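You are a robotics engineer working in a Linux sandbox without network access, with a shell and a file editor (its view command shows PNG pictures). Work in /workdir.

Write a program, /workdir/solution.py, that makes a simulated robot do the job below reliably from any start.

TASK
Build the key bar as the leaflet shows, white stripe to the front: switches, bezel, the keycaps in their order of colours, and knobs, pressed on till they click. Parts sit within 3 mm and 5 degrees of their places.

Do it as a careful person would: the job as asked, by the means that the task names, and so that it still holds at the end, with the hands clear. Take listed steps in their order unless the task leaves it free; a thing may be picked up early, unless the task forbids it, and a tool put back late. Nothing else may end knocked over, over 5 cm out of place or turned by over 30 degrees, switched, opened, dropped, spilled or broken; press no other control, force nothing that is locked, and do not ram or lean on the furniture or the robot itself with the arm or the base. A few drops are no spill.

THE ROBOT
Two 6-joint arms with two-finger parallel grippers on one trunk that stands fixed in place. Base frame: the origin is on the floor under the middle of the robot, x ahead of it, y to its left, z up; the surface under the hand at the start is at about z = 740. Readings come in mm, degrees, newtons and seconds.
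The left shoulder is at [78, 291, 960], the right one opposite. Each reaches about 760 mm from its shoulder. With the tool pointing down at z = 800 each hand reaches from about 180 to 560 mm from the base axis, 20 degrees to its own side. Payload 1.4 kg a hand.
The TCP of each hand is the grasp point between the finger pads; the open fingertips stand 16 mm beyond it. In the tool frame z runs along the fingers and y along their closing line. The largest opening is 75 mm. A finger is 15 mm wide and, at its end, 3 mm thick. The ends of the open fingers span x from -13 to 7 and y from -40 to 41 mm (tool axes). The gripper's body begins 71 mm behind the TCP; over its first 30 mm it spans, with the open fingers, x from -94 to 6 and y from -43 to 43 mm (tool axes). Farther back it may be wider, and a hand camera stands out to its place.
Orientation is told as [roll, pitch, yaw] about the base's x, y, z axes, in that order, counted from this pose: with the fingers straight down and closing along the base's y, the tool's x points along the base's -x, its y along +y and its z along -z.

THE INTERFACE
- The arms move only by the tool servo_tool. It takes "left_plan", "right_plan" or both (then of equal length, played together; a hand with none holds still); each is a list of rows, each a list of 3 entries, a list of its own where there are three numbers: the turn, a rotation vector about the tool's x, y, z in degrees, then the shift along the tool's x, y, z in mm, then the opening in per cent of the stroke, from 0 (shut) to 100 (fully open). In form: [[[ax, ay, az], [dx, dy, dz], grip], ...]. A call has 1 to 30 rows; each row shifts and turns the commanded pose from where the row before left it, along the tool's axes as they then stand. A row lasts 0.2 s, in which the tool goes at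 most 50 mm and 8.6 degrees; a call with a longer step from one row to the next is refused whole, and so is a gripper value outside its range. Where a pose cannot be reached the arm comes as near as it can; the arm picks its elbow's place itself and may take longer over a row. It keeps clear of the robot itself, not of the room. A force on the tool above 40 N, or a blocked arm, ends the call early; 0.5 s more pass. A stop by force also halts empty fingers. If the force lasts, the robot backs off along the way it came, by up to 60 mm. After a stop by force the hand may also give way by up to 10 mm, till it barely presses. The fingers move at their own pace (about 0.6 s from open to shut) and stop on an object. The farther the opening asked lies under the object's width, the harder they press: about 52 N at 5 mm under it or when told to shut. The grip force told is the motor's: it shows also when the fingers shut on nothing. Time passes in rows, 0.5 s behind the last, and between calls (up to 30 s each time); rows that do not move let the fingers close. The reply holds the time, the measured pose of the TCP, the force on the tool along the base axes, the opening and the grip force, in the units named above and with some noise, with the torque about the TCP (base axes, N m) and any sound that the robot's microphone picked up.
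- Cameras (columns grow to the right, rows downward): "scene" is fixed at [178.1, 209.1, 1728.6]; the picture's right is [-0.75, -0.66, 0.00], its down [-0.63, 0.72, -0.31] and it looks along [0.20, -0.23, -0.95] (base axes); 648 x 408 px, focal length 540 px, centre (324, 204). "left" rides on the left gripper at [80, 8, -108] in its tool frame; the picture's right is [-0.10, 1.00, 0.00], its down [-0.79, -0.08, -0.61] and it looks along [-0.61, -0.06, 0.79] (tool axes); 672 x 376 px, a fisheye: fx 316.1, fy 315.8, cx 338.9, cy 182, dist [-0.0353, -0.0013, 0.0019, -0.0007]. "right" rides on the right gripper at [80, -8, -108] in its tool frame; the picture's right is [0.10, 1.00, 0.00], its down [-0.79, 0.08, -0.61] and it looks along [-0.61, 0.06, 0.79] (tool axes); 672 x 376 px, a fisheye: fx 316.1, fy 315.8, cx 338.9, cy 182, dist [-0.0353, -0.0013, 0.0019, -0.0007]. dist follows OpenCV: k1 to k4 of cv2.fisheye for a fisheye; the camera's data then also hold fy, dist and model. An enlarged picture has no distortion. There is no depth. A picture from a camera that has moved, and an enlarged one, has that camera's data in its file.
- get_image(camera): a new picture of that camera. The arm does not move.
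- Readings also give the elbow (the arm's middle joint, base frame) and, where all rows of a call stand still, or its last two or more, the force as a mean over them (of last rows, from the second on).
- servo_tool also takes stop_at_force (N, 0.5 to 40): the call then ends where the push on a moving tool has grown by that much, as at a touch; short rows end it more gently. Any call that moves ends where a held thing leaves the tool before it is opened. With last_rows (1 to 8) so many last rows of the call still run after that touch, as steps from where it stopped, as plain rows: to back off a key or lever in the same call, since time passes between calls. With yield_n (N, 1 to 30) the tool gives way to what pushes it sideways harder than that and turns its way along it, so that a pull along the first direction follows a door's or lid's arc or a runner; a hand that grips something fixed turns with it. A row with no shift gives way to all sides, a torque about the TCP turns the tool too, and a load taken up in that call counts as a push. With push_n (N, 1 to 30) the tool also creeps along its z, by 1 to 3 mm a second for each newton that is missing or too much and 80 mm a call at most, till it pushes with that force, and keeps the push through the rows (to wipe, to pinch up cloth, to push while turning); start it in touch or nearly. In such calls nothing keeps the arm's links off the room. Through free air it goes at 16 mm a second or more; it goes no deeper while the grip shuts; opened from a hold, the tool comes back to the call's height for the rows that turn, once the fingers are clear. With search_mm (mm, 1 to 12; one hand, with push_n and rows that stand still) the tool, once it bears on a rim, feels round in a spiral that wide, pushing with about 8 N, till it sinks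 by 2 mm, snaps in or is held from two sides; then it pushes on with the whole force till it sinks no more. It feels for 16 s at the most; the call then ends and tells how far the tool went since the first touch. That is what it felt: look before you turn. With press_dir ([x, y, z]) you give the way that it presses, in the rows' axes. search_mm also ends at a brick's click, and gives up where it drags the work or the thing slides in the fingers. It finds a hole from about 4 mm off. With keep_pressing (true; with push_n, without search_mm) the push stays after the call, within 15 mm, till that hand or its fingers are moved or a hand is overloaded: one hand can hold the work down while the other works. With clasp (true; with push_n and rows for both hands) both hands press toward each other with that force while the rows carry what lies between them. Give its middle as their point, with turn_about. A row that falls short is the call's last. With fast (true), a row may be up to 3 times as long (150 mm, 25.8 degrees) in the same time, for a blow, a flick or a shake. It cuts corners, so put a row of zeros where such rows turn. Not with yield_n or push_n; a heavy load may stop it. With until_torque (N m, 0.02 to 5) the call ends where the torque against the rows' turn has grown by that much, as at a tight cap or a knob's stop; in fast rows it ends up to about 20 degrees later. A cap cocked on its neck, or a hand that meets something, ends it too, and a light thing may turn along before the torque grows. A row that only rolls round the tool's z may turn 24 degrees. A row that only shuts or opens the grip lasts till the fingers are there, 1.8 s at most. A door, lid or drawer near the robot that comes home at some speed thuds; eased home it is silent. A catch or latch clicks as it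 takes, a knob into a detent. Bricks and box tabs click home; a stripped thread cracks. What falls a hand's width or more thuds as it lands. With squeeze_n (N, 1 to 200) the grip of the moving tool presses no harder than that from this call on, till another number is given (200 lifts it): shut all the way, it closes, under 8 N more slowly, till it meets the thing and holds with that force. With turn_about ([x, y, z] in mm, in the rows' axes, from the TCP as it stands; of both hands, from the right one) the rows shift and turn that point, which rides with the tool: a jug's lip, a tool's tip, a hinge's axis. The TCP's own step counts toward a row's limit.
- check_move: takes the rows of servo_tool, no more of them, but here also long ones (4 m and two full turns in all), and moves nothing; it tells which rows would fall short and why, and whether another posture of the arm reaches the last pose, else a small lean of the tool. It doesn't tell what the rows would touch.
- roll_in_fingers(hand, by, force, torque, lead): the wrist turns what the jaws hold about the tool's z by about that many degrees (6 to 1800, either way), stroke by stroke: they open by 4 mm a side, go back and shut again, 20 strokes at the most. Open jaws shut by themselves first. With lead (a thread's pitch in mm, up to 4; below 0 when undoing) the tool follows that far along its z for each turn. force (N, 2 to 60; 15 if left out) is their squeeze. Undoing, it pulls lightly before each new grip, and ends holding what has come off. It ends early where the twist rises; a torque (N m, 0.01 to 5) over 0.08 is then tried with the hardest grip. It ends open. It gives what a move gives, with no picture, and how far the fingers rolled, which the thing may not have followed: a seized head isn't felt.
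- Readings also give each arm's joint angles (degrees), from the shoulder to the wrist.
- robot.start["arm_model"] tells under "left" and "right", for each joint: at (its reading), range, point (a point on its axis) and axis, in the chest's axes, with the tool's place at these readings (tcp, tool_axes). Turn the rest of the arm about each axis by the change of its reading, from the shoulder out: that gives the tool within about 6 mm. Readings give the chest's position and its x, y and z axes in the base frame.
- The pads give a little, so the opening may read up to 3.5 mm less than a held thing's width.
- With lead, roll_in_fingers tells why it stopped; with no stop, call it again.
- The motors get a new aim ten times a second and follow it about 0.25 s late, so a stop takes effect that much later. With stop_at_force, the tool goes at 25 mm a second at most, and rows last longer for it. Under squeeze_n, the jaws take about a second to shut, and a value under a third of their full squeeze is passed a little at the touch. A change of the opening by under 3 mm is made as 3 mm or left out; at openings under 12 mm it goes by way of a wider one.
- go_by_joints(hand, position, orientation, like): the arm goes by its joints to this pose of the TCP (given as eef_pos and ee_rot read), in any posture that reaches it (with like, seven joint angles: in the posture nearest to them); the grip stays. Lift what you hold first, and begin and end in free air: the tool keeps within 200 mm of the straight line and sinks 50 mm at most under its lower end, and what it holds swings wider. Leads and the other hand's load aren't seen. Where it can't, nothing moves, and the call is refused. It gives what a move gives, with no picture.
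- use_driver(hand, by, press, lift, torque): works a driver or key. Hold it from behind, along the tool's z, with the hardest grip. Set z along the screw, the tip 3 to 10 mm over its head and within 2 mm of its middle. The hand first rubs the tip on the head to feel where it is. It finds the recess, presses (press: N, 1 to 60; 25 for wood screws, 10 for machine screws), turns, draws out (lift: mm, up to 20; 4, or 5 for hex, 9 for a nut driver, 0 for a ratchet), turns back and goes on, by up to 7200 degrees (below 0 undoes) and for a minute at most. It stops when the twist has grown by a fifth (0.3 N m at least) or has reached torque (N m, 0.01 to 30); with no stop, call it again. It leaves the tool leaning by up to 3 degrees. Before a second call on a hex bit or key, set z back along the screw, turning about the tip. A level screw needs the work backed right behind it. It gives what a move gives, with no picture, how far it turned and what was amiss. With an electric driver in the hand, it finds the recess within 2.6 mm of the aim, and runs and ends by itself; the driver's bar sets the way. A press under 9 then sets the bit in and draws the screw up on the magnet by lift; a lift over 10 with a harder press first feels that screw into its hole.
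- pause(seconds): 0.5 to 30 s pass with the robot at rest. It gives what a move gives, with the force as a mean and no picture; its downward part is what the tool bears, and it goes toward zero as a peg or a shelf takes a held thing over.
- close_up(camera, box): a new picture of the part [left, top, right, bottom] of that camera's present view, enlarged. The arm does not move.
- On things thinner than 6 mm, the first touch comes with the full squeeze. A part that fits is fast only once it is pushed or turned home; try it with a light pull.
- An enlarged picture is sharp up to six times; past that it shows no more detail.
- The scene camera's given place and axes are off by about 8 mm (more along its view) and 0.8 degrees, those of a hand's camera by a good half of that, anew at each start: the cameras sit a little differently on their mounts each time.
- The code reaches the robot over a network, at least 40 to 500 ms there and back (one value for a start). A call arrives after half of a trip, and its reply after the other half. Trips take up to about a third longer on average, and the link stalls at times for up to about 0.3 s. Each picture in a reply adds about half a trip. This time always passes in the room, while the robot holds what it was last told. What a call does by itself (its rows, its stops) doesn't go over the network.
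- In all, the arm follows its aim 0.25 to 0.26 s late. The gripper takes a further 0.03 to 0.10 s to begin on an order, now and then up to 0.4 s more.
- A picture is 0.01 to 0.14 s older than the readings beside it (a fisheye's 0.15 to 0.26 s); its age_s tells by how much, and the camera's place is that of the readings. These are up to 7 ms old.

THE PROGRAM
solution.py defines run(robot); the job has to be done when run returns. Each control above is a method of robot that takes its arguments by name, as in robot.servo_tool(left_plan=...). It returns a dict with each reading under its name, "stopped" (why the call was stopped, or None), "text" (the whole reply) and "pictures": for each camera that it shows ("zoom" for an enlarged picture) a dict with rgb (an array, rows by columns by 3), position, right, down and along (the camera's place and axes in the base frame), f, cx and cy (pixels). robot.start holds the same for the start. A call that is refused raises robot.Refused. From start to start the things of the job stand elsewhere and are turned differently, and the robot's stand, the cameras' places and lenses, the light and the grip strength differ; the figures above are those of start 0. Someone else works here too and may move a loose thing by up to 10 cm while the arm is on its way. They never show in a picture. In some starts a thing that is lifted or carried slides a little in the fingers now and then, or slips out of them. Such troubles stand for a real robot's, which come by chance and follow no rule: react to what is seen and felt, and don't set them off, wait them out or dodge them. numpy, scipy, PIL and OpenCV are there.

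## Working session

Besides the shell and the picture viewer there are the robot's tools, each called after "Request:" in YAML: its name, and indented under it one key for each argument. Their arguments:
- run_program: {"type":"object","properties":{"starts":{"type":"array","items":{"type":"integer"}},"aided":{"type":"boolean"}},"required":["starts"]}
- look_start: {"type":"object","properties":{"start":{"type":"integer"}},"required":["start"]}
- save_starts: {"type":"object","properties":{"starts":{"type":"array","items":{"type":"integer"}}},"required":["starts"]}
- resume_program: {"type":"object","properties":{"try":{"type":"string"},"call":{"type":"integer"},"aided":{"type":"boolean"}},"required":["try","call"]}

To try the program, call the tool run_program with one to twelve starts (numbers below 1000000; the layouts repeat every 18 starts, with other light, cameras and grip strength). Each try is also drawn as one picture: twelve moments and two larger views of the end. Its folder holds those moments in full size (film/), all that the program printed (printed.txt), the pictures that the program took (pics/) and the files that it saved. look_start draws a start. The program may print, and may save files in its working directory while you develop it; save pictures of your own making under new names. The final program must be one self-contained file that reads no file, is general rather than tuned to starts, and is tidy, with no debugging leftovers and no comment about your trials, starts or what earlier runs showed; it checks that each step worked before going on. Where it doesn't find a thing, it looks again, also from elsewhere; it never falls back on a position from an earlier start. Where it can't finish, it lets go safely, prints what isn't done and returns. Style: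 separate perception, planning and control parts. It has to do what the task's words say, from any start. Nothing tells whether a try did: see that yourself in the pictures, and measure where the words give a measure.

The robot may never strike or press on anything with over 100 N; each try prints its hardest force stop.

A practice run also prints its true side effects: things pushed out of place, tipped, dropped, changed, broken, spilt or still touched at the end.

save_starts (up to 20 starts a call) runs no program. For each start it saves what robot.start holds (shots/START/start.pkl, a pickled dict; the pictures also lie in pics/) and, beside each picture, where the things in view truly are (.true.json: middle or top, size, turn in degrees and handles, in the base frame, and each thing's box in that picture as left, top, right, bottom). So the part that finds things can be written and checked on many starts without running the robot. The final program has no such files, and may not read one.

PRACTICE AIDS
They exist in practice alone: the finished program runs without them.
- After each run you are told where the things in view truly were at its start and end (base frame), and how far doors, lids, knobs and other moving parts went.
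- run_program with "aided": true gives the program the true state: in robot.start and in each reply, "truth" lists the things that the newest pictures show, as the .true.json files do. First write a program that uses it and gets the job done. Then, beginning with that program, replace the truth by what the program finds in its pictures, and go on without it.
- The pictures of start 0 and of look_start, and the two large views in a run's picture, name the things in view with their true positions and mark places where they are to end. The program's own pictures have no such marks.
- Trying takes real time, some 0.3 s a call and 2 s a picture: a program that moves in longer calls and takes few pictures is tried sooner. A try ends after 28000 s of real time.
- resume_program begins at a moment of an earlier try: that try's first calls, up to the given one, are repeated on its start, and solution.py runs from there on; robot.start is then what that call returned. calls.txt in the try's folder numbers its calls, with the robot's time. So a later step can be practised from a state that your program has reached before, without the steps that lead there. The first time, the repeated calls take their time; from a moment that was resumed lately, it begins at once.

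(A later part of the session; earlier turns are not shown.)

```bash
cd /workdir && cat src/h_hand.py src/g_planner.py
```

```text
# ======================================================================================
# Control: one hand with its camera
# ======================================================================================

class Link:
    """The robot, its latest readings, and how often something was heard to snap home."""

    def __init__(self, robot):
        self.robot, self.readings, self.snaps = robot, robot.start, 0

    def call(self, name, **arguments):
        try:
            reply = getattr(self.robot, name)(**arguments)
        except self.robot.Refused as refusal:
            raise Setback(f"{name} was refused: {refusal}") from refusal
        self.readings = {**self.readings, **reply}
        sounds = " ".join(line for line in reply["text"].splitlines() if line.startswith("heard"))
        self.snaps += "snap" in sounds or "click" in sounds
        log_call(name, arguments, reply)  #DEV
        return reply


class Hand:
    """Poses and joint angles are the true ones as far as known: the readings plus the calibrated offsets."""

    STROKE = 75.0
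    DRAG = np.array([0.28, 0.7, 0.55, 0.5, 0.4, 0.5])
    SIDEWAYS = np.array([True, False, False, False, True, True])
    LOOSE = np.array([0, 0, 0, 0, 0.9, 0.7])
    RUN_UP = 24.0

    def __init__(self, link, side):
        start = link.robot.start
        self.link, self.side = link, side
        self.model, self.arm = Kinematics(start, side), Kinematics(start, side)
        self.offsets = np.zeros(6)
        self.command, self.opening, self.load = self.read_pose, self.STROKE, 0.0
        self.fisheye = Picture(start["pictures"][side])
        self.mount = inverse(self.read_pose) @ self.fisheye.pose
        self.trims = defaultdict(lambda: np.zeros(3))
        self.cargo = np.zeros((0, 3))

    def reading(self, name):
        return self.link.readings[f"{self.side}_{name}"]

    @property
    def read_pose(self):
        turned = Rotation.from_euler("xyz", self.reading("ee_rot"), degrees=True).as_matrix()
        return make_pose(self.reading("eef_pos"), turned) @ POINTING_DOWN

    @property
    def read_joints(self):
        return self.model.joints_for(self.read_pose)

    @property
    def joints(self):
        return self.read_joints + self.offsets

    @property
    def pose(self):
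        return self.arm.forward(self.joints)

    @property
    def width(self):
        return self.reading("gripper_width")

    @property
    def push(self):
        """How hard the tool bears down."""
        return self.reading("force")[2]

    @property
    def blockers(self):
        return [(gripper_shape(self.width), self.pose)]

    def look(self, point=None, size=None):
        """The camera's whole view, or an enlarged one of that size (mm) round the point."""
        self.fisheye.pose = self.pose @ self.mount
        if point is None:
            data = self.link.call("get_image", camera=self.side)["pictures"][self.side]
        else:
            half = np.clip(size * self.fisheye.scale_at(point) / 2, 30, 186)
            centre = np.clip(self.fisheye.project(point), half, self.fisheye.size - half)
            box = np.r_[centre - half, centre + half].round().astype(int).tolist()
            data = self.link.call("close_up", camera=self.side, box=box)["pictures"]["zoom"]
        return Picture(data, self.fisheye.pose)

    def align_camera(self):
        """Finds how the camera sits on the hand from its view of the open fingers; tells whether that worked."""
        tool = self.pose
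        fit = search_shape(self.look(tool[:3, 3], 125), gripper_shape(self.width), [tool],
                           prior_of((8, 8, 8), (0.5, 0.5, 0.5)), radius=10)
        log("camera", self.side, own_step(tool, fit.pose), round(fit.support, 2))  #DEV
        if fit.support > 0.6:
            self.mount = inverse(fit.pose) @ tool @ self.mount
        return fit.support > 0.6

    def bearing_up(self, joints, load):
        """How far the joints' aims have to lead for the arm to bear up that load at the cargo's middle."""
        return self.arm.yielding(joints, load * UP, self.cargo.sum(0) / max(len(self.cargo), 1))

    def rows_for(self, aims):
        """Rows that send the joints through these aims, one each unless the step is too long for that."""
        rows, command = [], self.command
        for aim in aims:
            leading = aim - self.offsets + self.bearing_up(aim, self.load)
            goal = self.model.forward(np.clip(leading, *(self.model.limits + (0.3, -0.3)).T))
            step = own_step(command, goal)
            for remaining in range(int(max(norm(step[:3]) / 45, norm(step[3:]) / 8)) + 1, 0, -1):
                step = own_step(command, goal) / remaining
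                rows.append([step[3:].tolist(), step[:3].tolist(), 100 * self.opening / self.STROKE])
                command = command @ make_pose(step[:3], step[3:])
        return rows

    def send(self, rows, **options):
        for first in range(0, len(rows), 30):
            plan = rows[first:first + 30]
            reply = self.link.call("servo_tool", **{f"{self.side}_plan": plan}, **options)
            if reply["stopped"] or "now the measured" in reply["text"]:
                self.command = self.read_pose
                lost = "left the tool" in reply["text"]
                raise (Setback if lost else Bump)(f"the {self.side} arm {reply['stopped']}")
            for turned, shifted, _ in plan:
                self.command = self.command @ make_pose(shifted, turned)

    def play(self, aims, **options):
        self.send(self.rows_for(aims), **options)

    def follow(self, poses, **options):
        """Goes through these poses, each joint leading by as much as its friction holds it back."""
        behind, lead, aims = self.joints, np.zeros(6), []
        for joints in self.arm.joints_for(poses):
            lead = np.clip(lead + joints - behind, -self.DRAG, self.DRAG)
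            aims.append(joints + lead)
            behind = joints
        self.play(aims + aims[-1:], **options)

    def set_opening(self, opening, **options):
        """Moves the fingers alone; the joints' aims are first set where the joints stand, so that they stay."""
        rows = self.rows_for([self.joints])
        self.opening = min(opening, self.STROKE)
        self.send(rows + [[[0, 0, 0], [0, 0, 0], 100 * self.opening / self.STROKE]], **options)

    def rise(self, height, pace=20.0, **options):
        """Straight up by that much, or as far as the arm reaches."""
        self.follow(self.arm.vertical(self.pose, height, pace), **options)

    def hoist(self, height):
        """Lifts the cargo; a heavy one's weight is corrected by how far the arm falls short."""
        top = shift(z=height) @ self.pose
        self.rise(height)
        short = top[2, 3] - self.pose[2, 3]
        log("   hoist short", round(short, 1))  #DEV
        if self.load and short > 10:
            per_newton = outer_step(self.pose, self.arm.forward(self.joints + self.bearing_up(self.joints, 1)))[2]
            self.load += min((short - 5) / per_newton, 2.5)
            self.rise(short)

    def travel(self, target):
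        """Goes to the target: up till the hand and its cargo clear all parts, across, and down."""
        self.follow(self.arm.route(self.pose, target, np.vstack([gripper_points(self.width), self.cargo])))

    def lower(self, target, to_touch, point=(0, 0, 16)):
        """Comes straight down on the target, and learns from how far that point of the tool misses.

        The way down is brisk, since slow joints stick and jump. The joints that act sideways are set
        before it, the wrist's only if they are well off; the base makes up for their rest.
        """
        now, spot = self.joints, carry(target, point)
        trim = self.trims[to_touch, round(tilt_of(target @ POINTING_DOWN) / 30), self.load > 0]
        outward = unit((spot - self.arm.base) * (1, 1, 0))
        axes = np.array([outward, np.cross(UP, outward), UP])
        aim = shift(*(trim @ axes)) @ target
        goal = self.arm.joints_for(aim)
        kept = np.where(np.abs(now - goal) < self.LOOSE, now - goal, 0)
        aside = (carry(self.arm.forward(goal + kept), point) - carry(aim, point)) @ axes[1]
        kept[0] = -self.arm.signs[0] * np.degrees(aside / ((spot - self.arm.base) @ outward))
        wanted = goal + kept - now
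        kick = self.SIDEWAYS * self.DRAG * np.sign(wanted) * (np.abs(wanted) > 0.04)
        way = [self.arm.joints_for(shift(z=height) @ aim) + kept for height in (self.RUN_UP, 16, 9, 4, 0)]
        lead = ~self.SIDEWAYS * self.DRAG * 0.7 * np.sign(way[-1] - way[0])
        ending = [self.arm.joints_for(shift(z=-4) @ aim) + kept + lead] if to_touch else [way[-1] + lead, way[-1]]
        self.play([now + way[0] - way[1] - lead, way[0] - lead + kick, way[0] - lead + kick]
                  + [joints + lead for joints in way] + ending)
        miss = axes @ (carry(self.pose, point) - spot)
        if to_touch:
            miss[2] = max(miss[2], 0) if self.push < 2.5 else -1.0 * (self.push > 9)
        trim[:] = np.clip(trim - 0.5 * np.clip(miss, -5, 5), -9, 9)
        log("      trim", miss, trim)  #DEV

    def press(self, forces, point=(0, 0, 16), depth=0.0):
        """Sinks by the depth and pushes straight down, ever harder, till something snaps home."""
        snaps, force = self.link.snaps, 0.0
        if depth > 2.5:
            with suppress(Bump):
                self.rise(-depth - 0.1, 4)
        joints = self.joints
        per_newton = self.arm.yielding(joints, -UP, point)
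        try:
            for goal in forces:
                if self.link.snaps == snaps:
                    self.play([joints + per_newton * push for push in (force / 2 + goal / 2, goal, goal)])
                    force = goal
        except Bump:
            force = 2.0
        self.play([joints + per_newton * push for push in (force / 2, 1.0)])
# ======================================================================================
# Planning: where to work, and how to take each part there
# ======================================================================================

TILTS = (0, 10, 20, 30, 40, 48, 54, 57, 59, -10, -20, -30)
PAD = np.array([point for point in lattice(np.arange(-30, 8), [0], np.arange(-10, 17))
                if point[0] >= -4 - (16 - point[2]) * 0.89])


def grip_pose(x, angle, tilt, heights):
    """The tool in a level frame: the fingertips end at the lower height, and what touches has its middle at x."""
    tilted = POINTING_DOWN @ turn(y=-tilt)
    pad = carry(tilted, PAD)
    rise = heights[0] - pad[:, 2].min()
    middle = pad[pad[:, 2] + rise < heights[1], 0].mean()
    return shift(x) @ turn(z=angle) @ shift(-middle, 0, rise) @ tilted


def level_poses(xs, ys, yaws):
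    """Poses on the table for all these places and turns."""
    places = lattice(xs, ys, [TABLE])
    poses = np.tile([turn(z=yaw) for yaw in yaws], (len(places), 1, 1))
    poses[:, :3, 3] = np.repeat(places, len(yaws), 0)
    return poses


def lying(shape, tip=(0, 0, 0)):
    """The shape tipped by that turn, with its middle over the origin and its lowest corner at the origin's height."""
    pose = turn(*tip) @ shift(*-shape.middle)
    return shift(z=-carry(pose, shape.corners)[:, 2].min()) @ pose


def spine_of(kind):
    """Points along the middle of a part, and how far it reaches from them."""
    return (lattice(np.linspace(-85, 85, 11), [0], [0]), 26.0) if kind.long else (np.zeros((1, 3)), 12.0)


@dataclass(eq=False)
class Grip:
    """One way to take a thing; `pose` is the tool's in the thing's level frame."""
    hand: object
    hold: Hold
    tilt: float
    pose: np.ndarray
    cost: float = 0.0

    @property
    def opening(self):
        return self.hold.width + self.hold.play

    @property
    def final(self):
        return self.hold.final and abs(self.tilt) <= 20


@dataclass
class Move:
    """Take the thing with this grip and bring it to the goal; `last` tells whether that is its place."""
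    cost: float
    grip: Grip
    goal: np.ndarray
    last: bool


class Planner:
    """Costs have no unit: setting a thing down to take it anew costs REGRIP, and what cannot be done is infinite."""

    REGRIP, MOVE_CASE = 3.0, 8.0
    SPOTS = (np.arange(270, 640, 22), np.arange(-420, 440, 22))

    def __init__(self, hands, scene, failed_grips):
        """The failed grips are poses of the tool that others are to be preferred to."""
        self.hands, self.scene, self.failed_grips = hands, scene, failed_grips

    def obstacles(self, *without):
        """Maps of heights with ever more room round each obstacle, and the price of not clearing each."""
        heights = self.scene.heights(without)
        return [(cv2.dilate(heights, cv2.getStructuringElement(cv2.MORPH_ELLIPSE, (cells, cells))), price)
                for cells, price in ((1, np.inf), (5, 6.0), (11, 1.5))]

    @staticmethod
    def reach_costs(hand, tools):
        room = hand.arm.room(tools)
        lifted = np.minimum(room, hand.arm.room(shift(z=30) @ tools))
        return np.where(room < 2, np.inf, 0.07 * np.maximum(25 - lifted, 0) + 0.3 * np.maximum(12 - room, 0))

    def stance_costs(self, grip, tools, obstacles):
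        costs = self.reach_costs(grip.hand, tools)
        able = np.isfinite(costs)
        points = carry_each(tools[able], gripper_points(grip.opening))
        cells = cells_of(points)
        for heights, price in obstacles:
            costs[able] += np.where((points[..., 2] > heights[cells] + 0.3).all(1), 0, price)
        return costs

    def all_grips(self, holds, tilts):
        return [Grip(hand, hold, tilt, grip_pose(hold.x, angle, tilt, hold.heights), abs(tilt) / 25 + hold.cost)
                for hold in holds for angle in hold.turns for tilt in tilts for hand in self.hands]

    def grips_for(self, thing, *without):
        """The ways in which the thing can be taken where it lies, the best first."""
        obstacles, frame = self.obstacles(thing, *without), thing.frame
        grips = self.all_grips(thing.holds, TILTS)
        for grip in grips:
            tool = frame @ grip.pose
            failures = sum((np.abs(outer_step(tool, failed)) < (25, 25, 2, 7, 7, 12)).all() for failed in self.failed_grips)
            grip.cost += self.stance_costs(grip, tool[None], obstacles)[0] + 2 * failures ** 2
        return sorted((grip for grip in grips if np.isfinite(grip.cost)), key=lambda grip: grip.cost)

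    def hindrance(self, thing):
        """If the fingers cannot get at the thing, a neighbour that has to make way."""
        if self.grips_for(thing):
            return None
        others = sorted(set(self.scene.things) - {thing},
                        key=lambda other: np.linalg.norm(other.corners - thing.middle, axis=1).min() - 50 * other.kind.long)
        return next((other for other in sorted(others[:5], key=lambda other: other.kind.long)
                     if self.grips_for(thing, other) and self.grips_for(other)), None)

    def best_goal(self, kind, grip, place, obstacles):
        """The cost of the best way to hold a part in its place with the fingers across the bar, and its pose then."""
        turns = np.array([turn(z=angle) for angle in ([0] if kind is CASE else range(0, 360, kind.period))])
        askew = 1 - np.abs((turns @ grip.pose)[:, 1, 1])
        costs = self.stance_costs(grip, place @ turns @ grip.pose, obstacles) + np.where(askew < 0.2, 5 * askew, np.inf)
        return costs.min() + (grip.tilt / 11) ** 2, place @ turns[costs.argmin()]

    def passable(self, thing, move):
        """Whether the arm can swing the thing to the goal within its joints' limits and past the leaflet."""
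        arm, held = move.grip.hand.arm, inverse(thing.frame @ move.grip.pose) @ thing.pose
        cargo = carry(held, thing.shape.corners)
        tools = np.array(arm.route(thing.pose @ inverse(held), move.goal @ inverse(held), cargo))
        joints, points = arm.joints_for(tools), carry_each(tools, cargo)
        return (((joints > arm.limits[:, 0] - 2) & (joints < arm.limits[:, 1] + 2)).all()
                and (self.scene.fixtures[cells_of(points)] < np.maximum(points[..., 2] - 10, TRAVEL_HEIGHT - 20)).all())

    def direct_moves(self, thing, grips, place):
        obstacles, moves = self.obstacles(thing, self.scene.bar), []
        for grip in grips:
            if grip.final:
                cost, goal = self.best_goal(thing.kind, grip, place, obstacles)
                moves.append(Move(grip.cost + cost, grip, goal, True))
        return moves

    def free_spots(self, thing, place):
        """Level poses at which the thing has room on the mat, also with the case in the place it is to take."""
        spots = level_poses(*self.SPOTS, range(0, 360, 15))
        spine, radius = spine_of(thing.kind)
        room = self.scene.room_on_mat([thing], -5)
        if thing.kind is not CASE:
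            room = np.minimum(room, distances_to(footprint(carry(place, CASE.shape.corners))) - 10)
        spare = room[cells_of(carry_each(spots, spine))].min(1) - radius
        return spots[spare > 14], 0.04 * np.maximum(36 - spare[spare > 14], 0)

    def onward_costs(self, thing, poses, place, obstacles):
        """What it would cost to take the thing upright from each pose to its place."""
        costs, at_place = np.full(len(poses), np.inf), self.obstacles(thing, self.scene.bar)
        holds = [Hold(hold.x, QUARTERS if len(hold.turns) > 4 else hold.turns, hold.width, hold.heights)
                 for hold in thing.kind.holds if hold.final]
        for grip in self.all_grips(holds, (0, 15)):
            placing = self.best_goal(thing.kind, grip, place, at_place)[0]
            if np.isfinite(placing):
                costs = np.minimum(costs, grip.cost + placing + self.stance_costs(grip, poses @ grip.pose, obstacles))
        return costs

    @staticmethod
    def tips_for(thing, grip):
        """How the thing may be tipped when it is let go: a little, or onto its side if it lies on its head."""
        if thing.upright:
            return [grip.pose[:3, 1] * angle for angle in ((0, 15) if grip.tilt > 35 else (0,))]
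        angles = (0, 12, 24) if tilt_of(thing.pose) < 120 else thing.kind.tipped[0] + np.array([0, 15])
        return [(0, angle, 0) for angle in angles]

    def righting_costs(self, thing, spots, obstacles):
        """What it would cost to raise a tipped thing that lies as it does now, but at each of these spots."""
        costs = np.full(len(spots), 8 * self.REGRIP)
        for grip in self.all_grips(thing.holds, TILTS):
            points = carry(inverse(thing.pose) @ thing.frame @ grip.pose, gripper_points(grip.opening))
            tips = [norm(tip) % 90 for tip in self.tips_for(thing, grip)
                    if carry(lying(thing.shape, tip), points)[:, 2].min() > 0.5]
            if tips:
                costs = np.minimum(costs, grip.cost + min(tips) / 12
                                   + self.stance_costs(grip, spots @ grip.pose, obstacles))
        return costs

    def staging_moves(self, thing, grips, place, case):
        """Moves that set the thing down where it is better to take; a tipped one is raised if that can be done."""
        shape = thing.shape if thing.kind is CASE else thing.kind.shape
        obstacles, (spots, staging) = self.obstacles(thing), self.free_spots(thing, case)
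        staging += self.REGRIP + np.linalg.norm(spots[:, :2, 3] - thing.middle[:2], axis=1) / 300
        onward = np.minimum(self.onward_costs(thing, spots @ lying(shape), place, obstacles),
                            6 * self.REGRIP + np.linalg.norm(spots[:, :2, 3] - place[:2, 3], axis=1) / 30)
        unraised = None if thing.upright else 14 * self.REGRIP + self.righting_costs(thing, spots, obstacles)
        moves = []
        for grip in grips[:12 if thing.upright else None]:
            tool = inverse(thing.pose) @ thing.frame @ grip.pose
            ways = [(lying(shape, tip), onward + norm(tip) / 12) for tip in self.tips_for(thing, grip)]
            for pose, later in ways + ([] if thing.upright else [(inverse(thing.frame) @ thing.pose, unraised)]):
                goals = spots @ pose
                costs = grip.cost + staging + later + self.stance_costs(grip, goals @ tool, obstacles)
                moves += [Move(costs[index], grip, goals[index], False) for index in np.argsort(costs)[:8]]
        return moves

    def cheapest(self, thing, moves):
        ranked = sorted((move for move in moves if np.isfinite(move.cost)), key=lambda move: move.cost)
        return next((move for move in ranked if self.passable(thing, move)), None)

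    def move_for(self, thing, place, enough):
        """The next move that brings the thing to its place; a direct one is taken if it costs less than enough."""
        grips = self.grips_for(thing)
        moves = self.direct_moves(thing, grips, place)
        move = self.cheapest(thing, moves)
        if move is None or move.cost > enough:
            move = self.cheapest(thing, moves + self.staging_moves(thing, grips, place, self.scene.bar.pose))
        if move is None:
            raise Setback(f"no way was found to move the {thing.kind.name}")
        return move

    def move_aside(self, thing, case, grips=None):
        """A move that sets the thing down clear of that pose of the case."""
        seats = [seat.pose for seat in SEATS if seat.kind is thing.kind] or [shift()]
        move = self.cheapest(thing, self.staging_moves(thing, grips or self.grips_for(thing), case @ seats[0], case))
        if move is None:
            raise Setback(f"no place was found for the {thing.kind.name}")
        return move

    def handiest(self, kind, place):
        """The loose thing of this kind that is easiest to bring to the place."""
        things = [thing for thing in self.scene.loose if thing.kind is kind]
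        if not things:
            raise Setback(f"the next {kind.name} was not found")
        return min(things, key=lambda thing: min(
            (move.cost for move in self.direct_moves(thing, self.grips_for(thing), place)), default=np.inf))

    def stance_over(self, place, height):
        """A hand and its pose for the fingertips to stand that high over a place on the bar."""
        grips = self.all_grips([Hold(0, (0, 180), 0, (height, height + 1))], (0, 15))
        grip = min(grips, key=lambda grip: grip.cost + self.reach_costs(grip.hand, place @ grip.pose))
        return grip.hand, grip.pose

    def in_the_way(self, cases):
        """For each loose thing, which of these poses of the case it is in the way of."""
        spine, radius = spine_of(CASE)
        cells = cells_of(carry_each(cases, spine))
        return {thing: distances_to(footprint(thing.corners))[cells].min(1) < radius + 24 for thing in self.scene.loose}

    def fitting_costs(self, cases, seat):
        """What it would cost to fit the seat's part with the case in each of these poses."""
        takes = [grip for thing in self.scene.loose if thing.kind is seat.kind
                 for grip in self.grips_for(thing) if grip.final and grip.tilt == 0]
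        hold = seat.kind.holds[0]
        costs = [self.reach_costs(grip.hand, cases @ seat.pose @ grip.pose)
                 + min([take.cost for take in takes if take.hand is grip.hand] + [self.REGRIP])
                 for grip in self.all_grips([Hold(0, (0, 180), hold.width, hold.heights)], [0])]
        return np.min(costs, 0)

    def work_spot(self, seats):
        """Where the case should lie for these seats to be filled; None if it is best left where it is."""
        bar = self.scene.bar
        cases = level_poses(*(np.arange(line[0], line[-1], 10) for line in self.SPOTS), [STRIPE_TO_FRONT]) @ shift(z=CASE_HEIGHT)
        spine, radius = spine_of(CASE)
        spare = self.scene.room_on_mat(self.scene.things, 7)[cells_of(carry_each(cases, spine))].min(1) - radius
        moving = self.MOVE_CASE * (1 if len(seats) == len(SEATS) and not faces_front(bar.pose) else 3)
        costs = moving + np.where(spare < 16, np.inf, 0.1 * np.maximum(36 - spare, 0))
        for thing, blocked in self.in_the_way(cases).items():
            costs += np.where(blocked, self.REGRIP if thing.support == TABLE and not thing.kind.long else np.inf, 0)
        grips = self.all_grips(CASE.holds[:1], [0])
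        costs += np.min([self.reach_costs(grip.hand, cases @ grip.pose) for grip in grips], 0)
        cases = np.concatenate([cases, bar.pose[None]])
        costs = np.r_[costs, 0 if faces_front(bar.pose) else np.inf] + sum(self.fitting_costs(cases, seat) for seat in seats)
        log("work spot", P(cases[costs.argmin()]), costs.min().round(1), "stay", costs[-1].round(1))  #DEV
        if not np.isfinite(costs.min()):
            raise Setback("no place was found to work at")
        return cases[costs.argmin()] if costs.min() < costs[-1] else None


class Seeker:
    """Where to aim a part at its seat. Sight is a little off, and each landing that misses tells where not."""

    SPOTS = lattice(np.arange(-3, 3.1, 0.25), np.arange(-3, 3.1, 0.25))
    DOUBT, CAPTURE, SCATTER = (0.9, 0.6), 0.8, 0.5

    def __init__(self):
        self.odds = np.exp(-0.5 * np.sum((self.SPOTS / self.DOUBT) ** 2, axis=1))

    def missed_at(self, offset):
        self.odds *= 1 - 0.8 * np.exp(-(np.linalg.norm(self.SPOTS - offset, axis=1) / self.CAPTURE) ** 4)

    @property
    def aim(self):
        apart = np.linalg.norm(self.SPOTS[:, None] - self.SPOTS, axis=2)
        return self.SPOTS[np.argmax(np.exp(-0.5 * (apart / self.SCATTER) ** 2) @ self.odds)]


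def faces_front(case):
    return abs(wrapped(heading(case) - STRIPE_TO_FRONT)) < 4 and tilt_of(case) < 5


def side_views(hands, case):
    """Hands with poses from which their cameras see a long side of the case, the best first."""
    stations = lattice(np.arange(220, 500, 60), np.arange(-20, 70, 14), (900, 980), (0, 20), (-90, -45, 0, 45, 90))
    gripper, spine, ranked = gripper_shape(0), carry(case, spine_of(CASE)[0]), []
    for hand in hands:
        tools = np.array([hand.arm.station(*station) for station in stations])
        for tool in tools[hand.arm.room(tools) > 10]:
            camera = tool @ hand.mount
            eye, aim = carry(inverse(case), camera[:3, 3]), unit(carry(inverse(camera), case[:3, 3]))
            slant = (abs(eye[1]) - BAR_WIDTH / 2) / norm(eye)
            shown = unhidden(camera[:3, 3], spine, [(gripper, tool)]).mean()
            ranked.append((min(slant, 0.6) + shown - norm(eye) / 2000 - max(0.8 - aim[2], 0) * 4, hand, tool))
    return [(hand, tool) for _, hand, tool in sorted(ranked, key=lambda entry: -entry[0])]
```

```bash
cd /workdir && cat src/e_things.py src/f_kinematics.py
```

```text
# ======================================================================================
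# Perception: recognising things, and measuring them from near
# ======================================================================================

@dataclass(eq=False)
class Thing:
    """A part that lies loose, or the case with what has been fitted to it."""
    kind: Kind
    shape: Shape
    pose: np.ndarray
    support: float

    @property
    def upright(self):
        return self.kind.long or tilt_of(self.pose) < 25

    @property
    def propped(self):
        return self.kind.long and tilt_of(self.pose) > 7

    @property
    def middle(self):
        return carry(self.pose, self.shape.middle)

    @property
    def corners(self):
        return carry(self.pose, self.shape.corners)

    @property
    def bottom(self):
        return self.corners[:, 2].min()

    @property
    def frame(self):
        """The frame for its grips: level with the thing's own y, at its origin or, if it is tipped,
        under its middle. A propped thing's leans with it."""
        position = self.pose[:3, 3] if self.upright else (*self.middle[:2], self.bottom)
        return self.pose if self.propped else make_pose(position, (0, 0, bearing(self.pose[:3, 1]) - 90))

    def resting_pose(self, eye):
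        """The pose in which it looks the same from the eye and rests on its support."""
        pose = levelled(self.pose) if self.upright and not self.propped else self.pose
        return settled(self.shape, pose, eye, self.support)

    @property
    def holds(self):
        """A thing that does not lie level is gripped wherever the fingers get at it, to be set down anew."""
        if self.propped:
            return [replace(hold, heights=(np.interp(share, (0, 1), hold.heights), hold.heights[1]), final=False,
                            play=play, cost=hold.cost + 2 * share + 20 / play)
                    for hold in self.kind.holds for share in (0, 0.35) for play in (12, 21)]
        if self.upright:
            return self.kind.holds
        top, width, length = np.ptp(self.corners[:, 2]), self.kind.holds[0].width, np.ptp(self.shape.corners[:, 2])
        bands = [(2.5, 13), (top - 7.5, top)]
        across = [Hold(0, (0, 180), width, band, False, cost=index) for index, band in enumerate(bands)]
        endwise = [Hold(0, (90, 270), length, band, False, cost=2 + index) for index, band in enumerate(bands)]
        return across[:1 if self.kind.round else 2] + endwise * (abs(tilt_of(self.pose) - 90) < 20)


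def settled(shape, pose, eye, support):
    """The pose slid along the line of sight till the shape rests at the support's height."""
    ray = carry(pose, shape.middle) - eye
    gap = carry(pose, shape.corners)[:, 2].min() - support
    return shift(*(-ray * gap / ray[2])) @ pose


def spun_level(kind, pose):
    """Of the poses in which a tipped thing looks the same, the one whose y lies most level."""
    spins = [pose @ turn(z=angle) for angle in range(0, 360, 1 if kind.round else kind.period)]
    return pose if kind.long or not 20 < tilt_of(pose) < 170 else min(spins, key=lambda spun: spun[2, 0])


def convincing(fit, kind):
    return fit.support > 0.55 and fit.length > (200 if kind.long else 25)


def try_as(picture, patch, thing, leans, blockers):
    """Fits the thing to the patch, upright or in any of these leans; a long one's height is in doubt, too."""
    shape, kind = thing.shape, thing.kind
    yaws = (-5, 0, 5) if kind.long else range(0, 360 if leans else kind.period, 20 if len(leans) > 3 else 15)
    heights = thing.support + np.array((-28, -14, 0, 14, 28) if kind.long else [0])
    guesses = [settled(shape, patch.pose @ turn(z=yaw) @ lean @ shift(*-shape.middle), picture.eye, height)
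               for lean in leans or [turn()] for yaw in yaws for height in heights]
    prior = prior_of((20, 20, 10), (8, 8, 10) if leans else (3, 3, 10))
    count = 3 + 3 * kind.long + min(len(leans), 4)
    fit = search_shape(picture, shape, guesses, prior, blockers, 21 if kind.long else 9, count)
    for reach in (4, 1) if kind.long else (1,):
        if fit.support > 0.4:
            fit = better(fit_shape(picture, shape, fit.pose, prior, blockers, reach), fit, 1.05)
    return fit


def recognise(picture, patch, shape_of_bar, blockers, disturbed):
    """The thing that explains the patch best, with its fit. Upright things are tried first, then tipped
    ones, and if things may have been disturbed, those that lie askew; these have to fit clearly better."""
    trials = ([(kind, [], False) for kind in patch.kinds]
              + [(kind, [turn(y=tip) for tip in kind.tipped], False) for kind in patch.kinds if kind.tipped]
              + [(kind, kind.askew, True) for kind in patch.kinds if disturbed])
    thing, best = None, Fit(patch.pose)
    for kind, leans, askew in trials:
        if best.support > (0.7 if leans and tilt_of(best.pose) < 7 else 0.78 if askew else 0.85):
            break
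        support = TABLE if kind is CASE else patch.support
        shape = shape_of_bar if kind is CASE else kind.shape if leans else kind.shape_on(support)
        fit = try_as(picture, patch, Thing(kind, shape, patch.pose, support), leans, blockers)
        if convincing(fit, kind) and fit.merit > best.merit * (1.15 if askew else 1) and fit.support > 0.62 * askew:
            fit.pose = spun_level(kind, fit.pose)
            thing, best = Thing(kind, shape, fit.pose, support), fit
    log("   seen", patch.pose[:2, 3], patch.support, patch.kinds[0].name, "->", thing and thing.kind.name, round(best.support, 2), round(best.length), round(tilt_of(best.pose)))  #DEV
    shot("seen", picture, [(thing.shape, best.pose)] if thing else [(Shape().add_line(rectangle(*patch.size, 0), UP), patch.pose)], blockers, best.support < 0.7, patch=patch)  #DEV
    return thing and (thing, best)


def stripe_evidence(picture, case, blockers):
    """Up to 1 if the stripe is where this pose of the case has it, down to -1 if it is on the other side."""
    eye = carry(inverse(case), picture.eye)
    side = np.sign(eye[1])
    points = carry(case, lattice((-10.2, -3.5), [side * BAR_WIDTH / 2], np.arange(-45, 46, 3))[:, ::-1])
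    pixels = picture.project(points)
    shown = (picture.contains(pixels) & unhidden(picture.eye, points, blockers)).reshape(2, -1).all(0)
    if abs(eye[1]) - BAR_WIDTH / 2 < 0.27 * norm(eye) or shown.mean() < 0.5:
        return 0.0
    stripe, above = sample(picture.colours(), pixels.reshape(2, -1, 2))[:, shown, 0]
    log("   stripe", side, round((abs(eye[1]) - 24) / norm(eye), 2), np.median(stripe), np.median(above))  #DEV
    return float(-side * np.clip(np.median(stripe - above) / 8 - 1, -1, 1))


def find_again(picture, thing, blockers, radius):
    """Fits a thing that should lie within that radius of where it was last seen.
    The bar looks much the same a key farther on; that is believed only if it fits clearly better."""
    kind = thing.kind
    turning = radius >= 5 and not (kind.round and thing.upright)
    guesses = swivelled(thing.pose, np.array([-1, 0, 1] if turning else [0]) * (radius / 4 if kind.long else 10))
    lean = 0.7 if thing.upright and not thing.propped else 4
    fit = Fit(thing.pose)
    for height, count in ((1.2, 3), (6, 6)):
        if fit.support < 0.7:
            prior = prior_of((radius, radius, height), (lean, lean, 1 + radius / 2))
            prior += kind.round * prior_of((np.inf,) * 3, (np.inf, np.inf, 0.05), thing.pose)
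            fit = better(fit, search_shape(picture, thing.shape, guesses, prior, blockers, radius, count), 1.1)
    if kind is CASE and radius >= 5:
        rivals = [search_shape(picture, thing.shape, [fit.pose @ shift(PITCH * keys)], prior, blockers, 3, 1)
                  for keys in (-2, -1, 1, 2)]
        log("   rivals", np.array([rival.merit / max(fit.merit, 1) for rival in rivals]))  #DEV
        fit = better(fit, max(rivals, key=lambda rival: rival.merit), 1.3)
    return fit


def follow_bar(picture, shape, pose, blockers):
    """Fits the bar in a near picture, taken a small move after the last."""
    fit = fit_shape(picture, shape, pose, prior_of((1.2, 1.2, 0.6), (0.4, 0.4, 0.7)), blockers, 2.5)
    if fit.support < 0.75:
        prior = prior_of((4, 3, 1.2), (0.5, 0.5, 1))
        fit = better(fit, search_shape(picture, shape, [pose], prior, blockers, 7, 5), 1.1)
    return fit


def squared(shape, held):
    """The pose of a held shape once the fingers have turned its nearest axis into their closing line."""
    axis = max(held[:3, :3].T, key=lambda axis: abs(axis[1]))
    across = np.cross(axis * np.sign(axis[1]), (0, 1, 0))
    middle = carry(held, shape.middle)
    return make_pose(middle, unit(across) * np.degrees(np.arcsin(norm(across)))) @ shift(*-middle) @ held


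def miss_of(kind, place, pose):
    """How far a part at this pose is beside and above its place, at the worst."""
    points = lattice(SHAFTS if kind.long else [0], [0], [0])
    misses = carry(pose, points) - carry(place, points)
    return np.linalg.norm(misses[:, :2], axis=1).max(), misses[:, 2].max()


def height_on_seat(picture, seat, rest, case, blockers):
    """How high over the seat its part lies, or None if it is not there; `rest` is the bar's shape without it."""
    shape = seat.kind.sunk or seat.kind.shape
    base = fit_shape(picture, rest, case, prior_of((2, 2, 1), (0.7, 0.7, 1)), blockers + [(shape, case @ seat.pose)], 2.5)
    case = base.pose if base.support > 0.5 else case
    place = case @ seat.pose
    fit = fit_shape(picture, shape, place, prior_of((0.5, 0.5, 2), (1, 1, 2)), blockers + [(rest, case)])
    aside, height = miss_of(seat.kind, seat.pose, inverse(case) @ fit.pose)
    across_sight = norm(np.cross((fit.pose - place)[:3, 3], unit(place[:3, 3] - picture.eye)))
    log("   inspect", seat.kind.name, outer_step(seat.pose, inverse(case) @ fit.pose), round(fit.support, 2), round(fit.length), "bar", round(base.support, 2))  #DEV
    shot("inspect", picture, [(shape, fit.pose), (rest, base.pose)], blockers)  #DEV
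    return height if fit.support > 0.5 and (aside < 2 or across_sight < 2 and not seat.kind.long) else None


def find_in_hand(picture, shape, tool, held, blockers):
    """Fits a held part; tells also whether it has slid away from where it was held."""
    steady = fit_shape(picture, shape, tool @ held, prior_of((0.25, 0.25, 0.25), (0.7, 0.7, 1.5), tool), blockers, 1.0)
    if steady.support > 0.8:
        return steady, False
    guesses = [tool @ shift(z=slide) @ held for slide in range(-4, 9, 2)]
    slid = search_shape(picture, shape, guesses, prior_of((1, 0.3, 1.5), (0.7, 3, 1.5), tool), blockers, 2.5, 5)
    return (slid, True) if slid.merit > 1.3 * steady.merit + 3 else (steady, False)


# ======================================================================================
# Perception: the scene as a whole
# ======================================================================================

@dataclass(eq=False)
class Sighting:
    """A thing as one view shows it; `seen` is its pose in the tool's frame."""
    thing: Thing
    fit: Fit
    seen: np.ndarray
    stripe: float
    picture: Picture

    @property
    def rank(self):
        return self.fit.support ** 3 * self.picture.scale_at(self.thing.middle)

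    def doubt(self, long, small):
        """The covariance of an error along the line of sight, as that share of the distance."""
        along = (self.thing.middle - self.picture.eye) * (long if self.thing.kind.long else small)
        return np.outer(along, along)

    def bottom_by(self, sightings):
        """The height of the thing's lowest corner, by where the lines of sight to it cross."""
        thing = self.thing
        same = [other for other in sightings
                if other.thing.kind is thing.kind and norm(other.thing.middle - thing.middle) < 25]
        weights = [np.linalg.inv(4 * np.eye(3) + other.doubt(0.005, 0.03)) for other in same]
        middle = np.linalg.solve(sum(weights), sum(weight @ other.thing.middle for weight, other in zip(weights, same)))
        return thing.bottom + middle[2] - thing.middle[2]


@dataclass(eq=False)
class View:
    """A hand camera's whole picture with the things recognised in it."""
    hand: object
    read_joints: np.ndarray
    picture: Picture
    gripper: Shape
    sightings: list = field(default_factory=list)

    def top_view(self):
        """Places the picture and its things by the hand's present calibration."""
        tool = self.hand.arm.forward(self.read_joints + self.hand.offsets)
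        self.picture.pose = tool @ self.hand.mount
        for sighting in self.sightings:
            sighting.thing.pose = tool @ sighting.seen
        return TopView(self.picture, [(self.gripper, tool)])


class Scene:
    """The case (`bar`), the loose parts, the heights of all else, and the mat's free ground.

    `stripe` tells how sure it is that the case's stripe is where its pose has it.
    """

    def __init__(self, views, seats):
        """The seats are those that may hold a part."""
        masks, edges = False, []
        for view in views:
            top = view.top_view()
            masks |= np.array([top.seen, top.masks["mat"], top.masks["pink"], top.paper, top.foreign])
            edges.append(top.front_edge())
        seen, mat, pink, paper, foreign = masks
        holders = footprint(*(GRID[part] for part in regions(smoothed(smoothed(pink & ~mat, 0, 6), 34, 20), 1000)))
        sightings = sorted((sighting for view in views for sighting in view.sightings), key=lambda found: -found.rank)
        for sighting, bottom in [(sighting, sighting.bottom_by(sightings)) for sighting in sightings]:
            log("   bottom", sighting.thing.kind.name, sighting.thing.middle, round(sighting.thing.bottom, 1), round(bottom, 1))  #DEV
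            self.put_down(sighting.thing, sighting.picture.eye, bottom, holders)
        self.bar, self.stripe = self.turned_by_stripe([found for found in sightings if found.thing.kind is CASE])
        self.loose = []
        for sighting in sightings:
            if self.is_new(sighting, seats) and not (foreign | paper)[cells_of(sighting.thing.middle)]:
                self.loose.append(sighting.thing)
        self.fixtures = self.fixture_heights(seen & ~mat, holders, paper)
        self.ground = smoothed(seen, 30, 0) & ~grown(foreign, 10) & (GRID[..., 0] > self.front_edge(edges) + 5)

    @staticmethod
    def put_down(thing, eye, bottom, holders):
        """Moves a sighted thing along the line of sight onto the table, a holder, or whatever else it lies on."""
        kind = thing.kind
        if thing.upright and not kind.long:
            inside = [holders[cells_of(carry(settled(kind.shape, thing.pose, eye, height), kind.shape.middle))]
                      for height in (TABLE, HOLDER)]
            level, doubt = HOLDER if any(inside) else TABLE, 15
        else:
            on_holder = kind is BEZEL and not thing.propped and bottom > (TABLE + HOLDER) / 2
            level, doubt = HOLDER if on_holder else TABLE, 9 if kind.long else 5
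        thing.support = level if bottom < level + doubt else bottom
        if thing.upright and not kind.long:
            thing.shape = kind.shape_on(thing.support)
        thing.pose = thing.resting_pose(eye)

    @staticmethod
    def turned_by_stripe(sightings):
        """The best sighting of the case, turned as the stripe tells, and how clearly it does."""
        if not sightings:
            return None, 0.0
        bar = sightings[0].thing
        along = bar.pose[:3, 0]
        evidence = sum(sighting.stripe * np.sign(sighting.thing.pose[:3, 0] @ along) for sighting in sightings)
        bar.pose = bar.pose @ turn(z=180 * (evidence < 0))
        return bar, abs(evidence)

    def is_new(self, sighting, seats):
        """Whether this is a loose part that has not been listed yet. Over the bar, a part has to lie
        on top of it, and is not loose if it stands on a seat."""
        thing, bar, eye = sighting.thing, self.bar, sighting.picture.eye
        if thing.kind is CASE or any(other.kind is thing.kind not in (SWITCH, KNOB)
                                     or norm(other.middle[:2] - thing.middle[:2]) < 15 for other in self.loose):
            return False
        if bar is None or bar.propped or unhidden(eye, thing.middle[None], [(bar.shape, bar.pose)])[0] \
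                and thing.support < bar.pose[2, 3] - 6:
            return True
        ray = unit(thing.middle - eye)
        beside = [norm(np.cross(carry(bar.pose @ seat.pose, seat.kind.shape.middle) - eye, ray)) for seat in seats]
        seated = min(beside, default=np.inf) < (8 if thing.upright or sighting.fit.support < 0.75 else 0)
        return thing.bottom > bar.pose[2, 3] - 6 and sighting.fit.support > 0.7 and not seated

    def fixture_heights(self, not_mat, holders, paper):
        """The heights of the holders with their low borders, of the leaflet, and of what is not known."""
        things = footprint(*(thing.corners for thing in self.things))
        high = ~grown(~holders, 8) | footprint(
            *(thing.corners for thing in self.loose if thing.kind is BEZEL and thing.support == HOLDER))
        unknown = smoothed(not_mat & ~grown(things | holders, 20), 0, 10)
        paper = paper & ~things
        return np.select([paper, unknown, high, holders],
                         [TABLE + 15 + 2 * distances_to(~paper), TABLE + 18, HOLDER - 0.6, TABLE + 4],
                         TABLE).astype(np.float32)

    @property
    def things(self):
        return self.loose + ([self.bar] if self.bar else [])

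    def front_edge(self, edges):
        """Where the table begins; if that does not show clearly, at the nearest of the things."""
        clearness, edge = max(edges, key=lambda found: found[0])
        middles = np.array([thing.middle for thing in self.things] + [GRID[-1, 0]])
        log("   edge", round(clearness, 2), np.mean(edge))  #DEV
        if clearness < 0.05 or (middles[:, 0] < edge[cells_of(middles)[1]] - 10).any():
            return middles[:, 0].min() - 10
        return edge

    def add_loose(self, seat, height):
        """Lists a part that lies that high over the seat as loose."""
        thing = Thing(seat.kind, seat.kind.sunk or seat.kind.shape, self.bar.pose @ shift(z=max(height, 0)) @ seat.pose, 0)
        thing.support = thing.bottom
        self.loose = [other for other in self.loose if norm(other.middle - thing.middle) > 8] + [thing]

    def avoid(self, points):
        """Notes that something unknown lies under these points."""
        self.fixtures = np.maximum(self.fixtures, footprint(points) * np.float32(TABLE + 18))

    def heights(self, without=()):
        """The height at each cell, with these things left out."""
        heights = self.fixtures.copy()
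        for thing in set(self.things) - set(without):
            for vertices, _ in thing.shape.solids:
                corners = carry(thing.pose, vertices)
                heights = np.maximum(heights, footprint(corners) * np.float32(corners[:, 2].max()))
        return heights

    def room_on_mat(self, without, edge_bonus):
        """How far each cell is from the nearest obstacle; the mat's edge may be that much nearer."""
        room = np.minimum(distances_to(self.heights(without) > TABLE + 1), distances_to(~self.ground) + edge_bonus)
        return room * self.ground
# ======================================================================================
# Planning: the arms' kinematics and their calibration
# ======================================================================================

class Kinematics:
    """One arm: a turning base, three parallel joints, and a wrist that swings and rolls."""

    JOINTS = [0, 1, 3, 4, 5, 6]
    LEVEL = np.array([0.0, 0.0, 90.0, 0.0, 90.0, 0.0])
    STIFFNESS = np.radians([80.0, 80.0, 80.0, 10.0, 10.0, 10.0])

    def __init__(self, start, side):
        model = start["arm_model"][side]
        self.footing = np.eye(4)
        chest = make_pose(start["chest position"], from_axes(start["chest axes"]))
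        self.limits = np.array(model["range"])[self.JOINTS]
        self.reference = np.array(model["at"])[self.JOINTS]
        self.points = carry(chest, np.array(model["point"])[self.JOINTS])
        self.axes = np.array([chest[:3, :3] @ unit(axis) for axis in np.array(model["axis"])[self.JOINTS]])
        self.tool = chest @ make_pose(model["tcp"], from_axes(model["tool_axes"]))
        self.tool, self.points, self.axes = self.chain(self.LEVEL)
        self.reference = self.LEVEL
        self.base, shoulder, elbow, wrist, swing = self.points[:5]
        self.shoulder = np.array([shoulder[0] - self.base[0], shoulder[2]])
        self.upper_arm, self.forearm = norm(elbow - shoulder), norm(wrist - elbow)
        self.forearm_rise = np.arctan2(wrist[2] - elbow[2], wrist[0] - elbow[0])
        self.wrist_link = swing[0] - wrist[0]
        self.wrist_centre = carry(inverse(self.tool), [swing[0], swing[1], wrist[2]])
        self.signs = np.sign([self.axes[0, 2], self.axes[4, 2], self.axes[5, 0]])

    def chain(self, joints):
        """The tool's pose, and each joint's point and axis."""
        link, points, axes = self.footing, [], []
        for point, axis, angle in zip(self.points, self.axes, joints - self.reference):
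            points.append(carry(link, point))
            axes.append(link[:3, :3] @ axis)
            spin = rotation(axis * angle)
            link = link @ make_pose(point - spin @ point, spin)
        return link @ self.tool, np.array(points), np.array(axes)

    def forward(self, joints):
        return self.chain(joints)[0]

    def solve(self, poses):
        """Joint angles for one pose or an array of them, and the reach that is to spare (mm)."""
        poses = inverse(self.footing) @ np.asarray(poses)
        centre = poses[..., :3, :3] @ self.wrist_centre + poses[..., :3, 3]
        x, y = centre[..., 0] - self.base[0], centre[..., 1] - self.base[1]
        yaw = np.arctan2(y, x)
        turned = poses[..., :3, :3] @ self.tool[:3, :3].T
        cos, sin = np.cos(yaw)[..., None], np.sin(yaw)[..., None]
        ahead = cos * turned[..., 0, :] + sin * turned[..., 1, :]
        aside = cos * turned[..., 1, :] - sin * turned[..., 0, :]
        pitch = np.arctan2(-turned[..., 2, 0], ahead[..., 0])
        out = np.hypot(x, y) - self.shoulder[0] - self.wrist_link * np.cos(pitch)
        rise = centre[..., 2] - self.shoulder[1] + self.wrist_link * np.sin(pitch)
        longest = self.upper_arm + self.forearm - 2
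        span = np.minimum(np.hypot(out, rise), longest)
        cosine = (span ** 2 - self.upper_arm ** 2 - self.forearm ** 2) / (2 * self.upper_arm * self.forearm)
        bend = np.arccos(np.clip(cosine, -1, 1))
        lean = np.arctan2(out, rise) - np.arctan2(self.forearm * np.sin(bend),
                                                  self.upper_arm + self.forearm * np.cos(bend))
        elbow = bend + self.forearm_rise - np.pi / 2
        joints = np.stack([self.signs[0] * yaw, lean, elbow, pitch - lean - elbow,
                           self.signs[1] * np.arcsin(np.clip(aside[..., 0], -1, 1)),
                           self.signs[2] * np.arctan2(-aside[..., 2], aside[..., 1])], -1)
        return np.degrees(joints) + self.LEVEL, longest - np.hypot(out, rise)

    def room(self, poses):
        """How far each pose is from the nearest limit, in degrees of a joint or mm of reach."""
        joints, spare = self.solve(poses)
        to_limits = np.minimum(joints - self.limits[:, 0], self.limits[:, 1] - joints).min(-1)
        return np.minimum(to_limits, spare)

    def joints_for(self, poses):
        return self.solve(poses)[0]

    def yielding(self, joints, force, point=(0, 0, 16)):
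        """How far the joints' aims have to lead for the tool to push with that force at that point."""
        tool, points, axes = self.chain(joints)
        return np.cross(axes, carry(tool, point) - points) @ np.asarray(force, float) / 1000 / self.STIFFNESS

    def station(self, radius, inward, height, tilt, roll):
        """A pose of the tool at that distance from the arm's base, swung inward and tilted outward."""
        side = np.sign(self.base[1])
        return (shift(*self.base[:2]) @ turn(z=-side * inward) @ shift(radius, 0, height)
                @ turn(z=side * roll) @ POINTING_DOWN @ turn(y=-tilt))

    @staticmethod
    def vertical(pose, rise, pace=20.0):
        count = int(abs(rise) / pace) + 1
        return [shift(z=rise * step / count) @ pose for step in range(1, count + 1)] if abs(rise) > 1 else []

    def swing(self, first, last, pace=40.0):
        """Poses along an arc round the arm's base; what is level at both ends stays level."""
        ends = np.array([first[:3, 3], last[:3, 3]]) - self.base * (1, 1, 0)
        polar = np.array([(norm(end[:2]), bearing(end), end[2]) for end in ends])
        rolls = [wrapped(bearing(pose[:3, 1]) - 90 - angle) + angle for pose, angle in zip((first, last), polar[:, 1])]
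        yaw = rolls[1] - rolls[0]
        lean = own_step(turn(z=yaw) @ first, last)[3:]
        count = int(max(norm(ends[1] - ends[0]), 6.5 * abs(yaw), 6.5 * norm(lean)) / pace) + 1
        poses = []
        for share in np.arange(1, count + 1) / count:
            radius, angle, height = polar[0] + share * (polar[1] - polar[0])
            position = carry(shift(*self.base[:2]) @ turn(z=angle), (radius, 0, height))
            poses.append(make_pose(position, rotation(UP * yaw * share) @ first[:3, :3] @ rotation(lean * share)))
        return poses

    def route(self, start, end, points):
        """Poses along a way that rises till these points of the tool clear all parts, swings across, and sinks."""
        first, last = (shift(z=max(TRAVEL_HEIGHT - carry(pose, points)[:, 2].min(), 0)) @ pose for pose in (start, end))
        return (self.vertical(start, first[2, 3] - start[2, 3]) + self.swing(first, last)
                + self.vertical(last, end[2, 3] - last[2, 3]))


TRAVEL_HEIGHT = TABLE + 60


class Calibration:
    """Finds how each arm's joints and footing differ from their readings.

    It goes by the hand cameras' views of the things that are one of a kind and lie level on the table,
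    and of the bezel, whose height is less sure.
    """

    EXPECTED = np.array([0, 0, 0, 0, 0, 0, 0, 0, 2, 0, -1.1])
    SPREAD = np.array([1, 1.5, 1.5, 2.5, 2.5, 2.5, 7, 4, 3, 0.4, 0.4])

    def __init__(self, hands, views):
        self.hands, self.views, self.marks = hands, views, {}
        rows = [self.row_for(index, sighting) for index, view in enumerate(views) for sighting in view.sightings
                if tilt_of(sighting.thing.pose) < 15 and sighting.thing.kind not in (SWITCH, KNOB)
                and sighting.fit.support > (0.7 if sighting.thing.kind is BEZEL else 0.8)]
        if not rows:
            raise Setback("none of the parts is in view")
        self.view_index, self.mark_index, self.seen, self.weights = (np.array(column) for column in zip(*rows))
        self.freedom = np.array([(500, 500, 8 if kind is BEZEL else 0.2, 500) for kind in self.marks])

    def row_for(self, index, sighting):
        thing, kind = sighting.thing, sighting.thing.kind
        mark = self.marks.setdefault(kind, settled(thing.shape, levelled(thing.pose), sighting.picture.eye, thing.support))
        apart = heading(mark) - heading(thing.pose)
        scatter = np.diag([1, 1, 1] + [0.3 if kind.long else 3] * 3) ** 2
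        covariance = 0.5 * np.linalg.inv(sighting.fit.information) + scatter
        covariance[:3, :3] += sighting.doubt(0.003, 0.015)
        return (index, list(self.marks).index(kind), sighting.seen @ turn(z=apart - wrapped(apart, kind.period)),
                np.linalg.inv(np.linalg.cholesky(covariance)))

    @staticmethod
    def footing(hand, errors):
        return make_pose(hand.model.base + errors[6:9], (*errors[9:], 0)) @ shift(*-hand.model.base)

    def split(self, values):
        errors, moves = np.split(values, [len(self.hands) * len(self.EXPECTED)])
        errors = self.EXPECTED + self.SPREAD * errors.reshape(len(self.hands), -1)
        return dict(zip(self.hands, errors)), moves.reshape(-1, 4)

    def misfits(self, values, tolerance):
        """In standard deviations; a sighting that is off by more than the tolerance counts ever less."""
        errors, moves = self.split(values)
        tools = np.array([self.footing(view.hand, errors[view.hand])
                          @ view.hand.model.forward(view.read_joints + errors[view.hand][:6]) for view in self.views])
        marks = np.array([moved(mark, np.array([x, y, z, 0, 0, angle]))
                          for mark, (x, y, z, angle) in zip(self.marks.values(), moves)])
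        steps = outer_step(marks[self.mark_index], tools[self.view_index] @ self.seen)
        misfits = (self.weights @ steps[..., None])[..., 0]
        squares = np.sum(misfits ** 2, axis=1, keepdims=True) / tolerance ** 2 + 1e-9
        tempered = misfits * np.sqrt(np.log1p(squares) / squares)
        return np.r_[values[:-moves.size], (moves / self.freedom).ravel(), tempered.ravel()]

    def apply(self):
        values = np.zeros(len(self.hands) * len(self.EXPECTED) + self.freedom.size)
        for tolerance in (40, 4):
            values = least_squares(self.misfits, values, max_nfev=15, args=(tolerance,)).x
        for hand, errors in self.split(values)[0].items():
            hand.offsets, hand.arm.footing = errors[:6], self.footing(hand, errors)
            log("calibration", hand.side, errors, len(self.seen), self.misfits(values, 1e4)[-6 * len(self.seen):].reshape(-1, 6).std(0))  #DEV
        save_calibration(self)  #DEV
```

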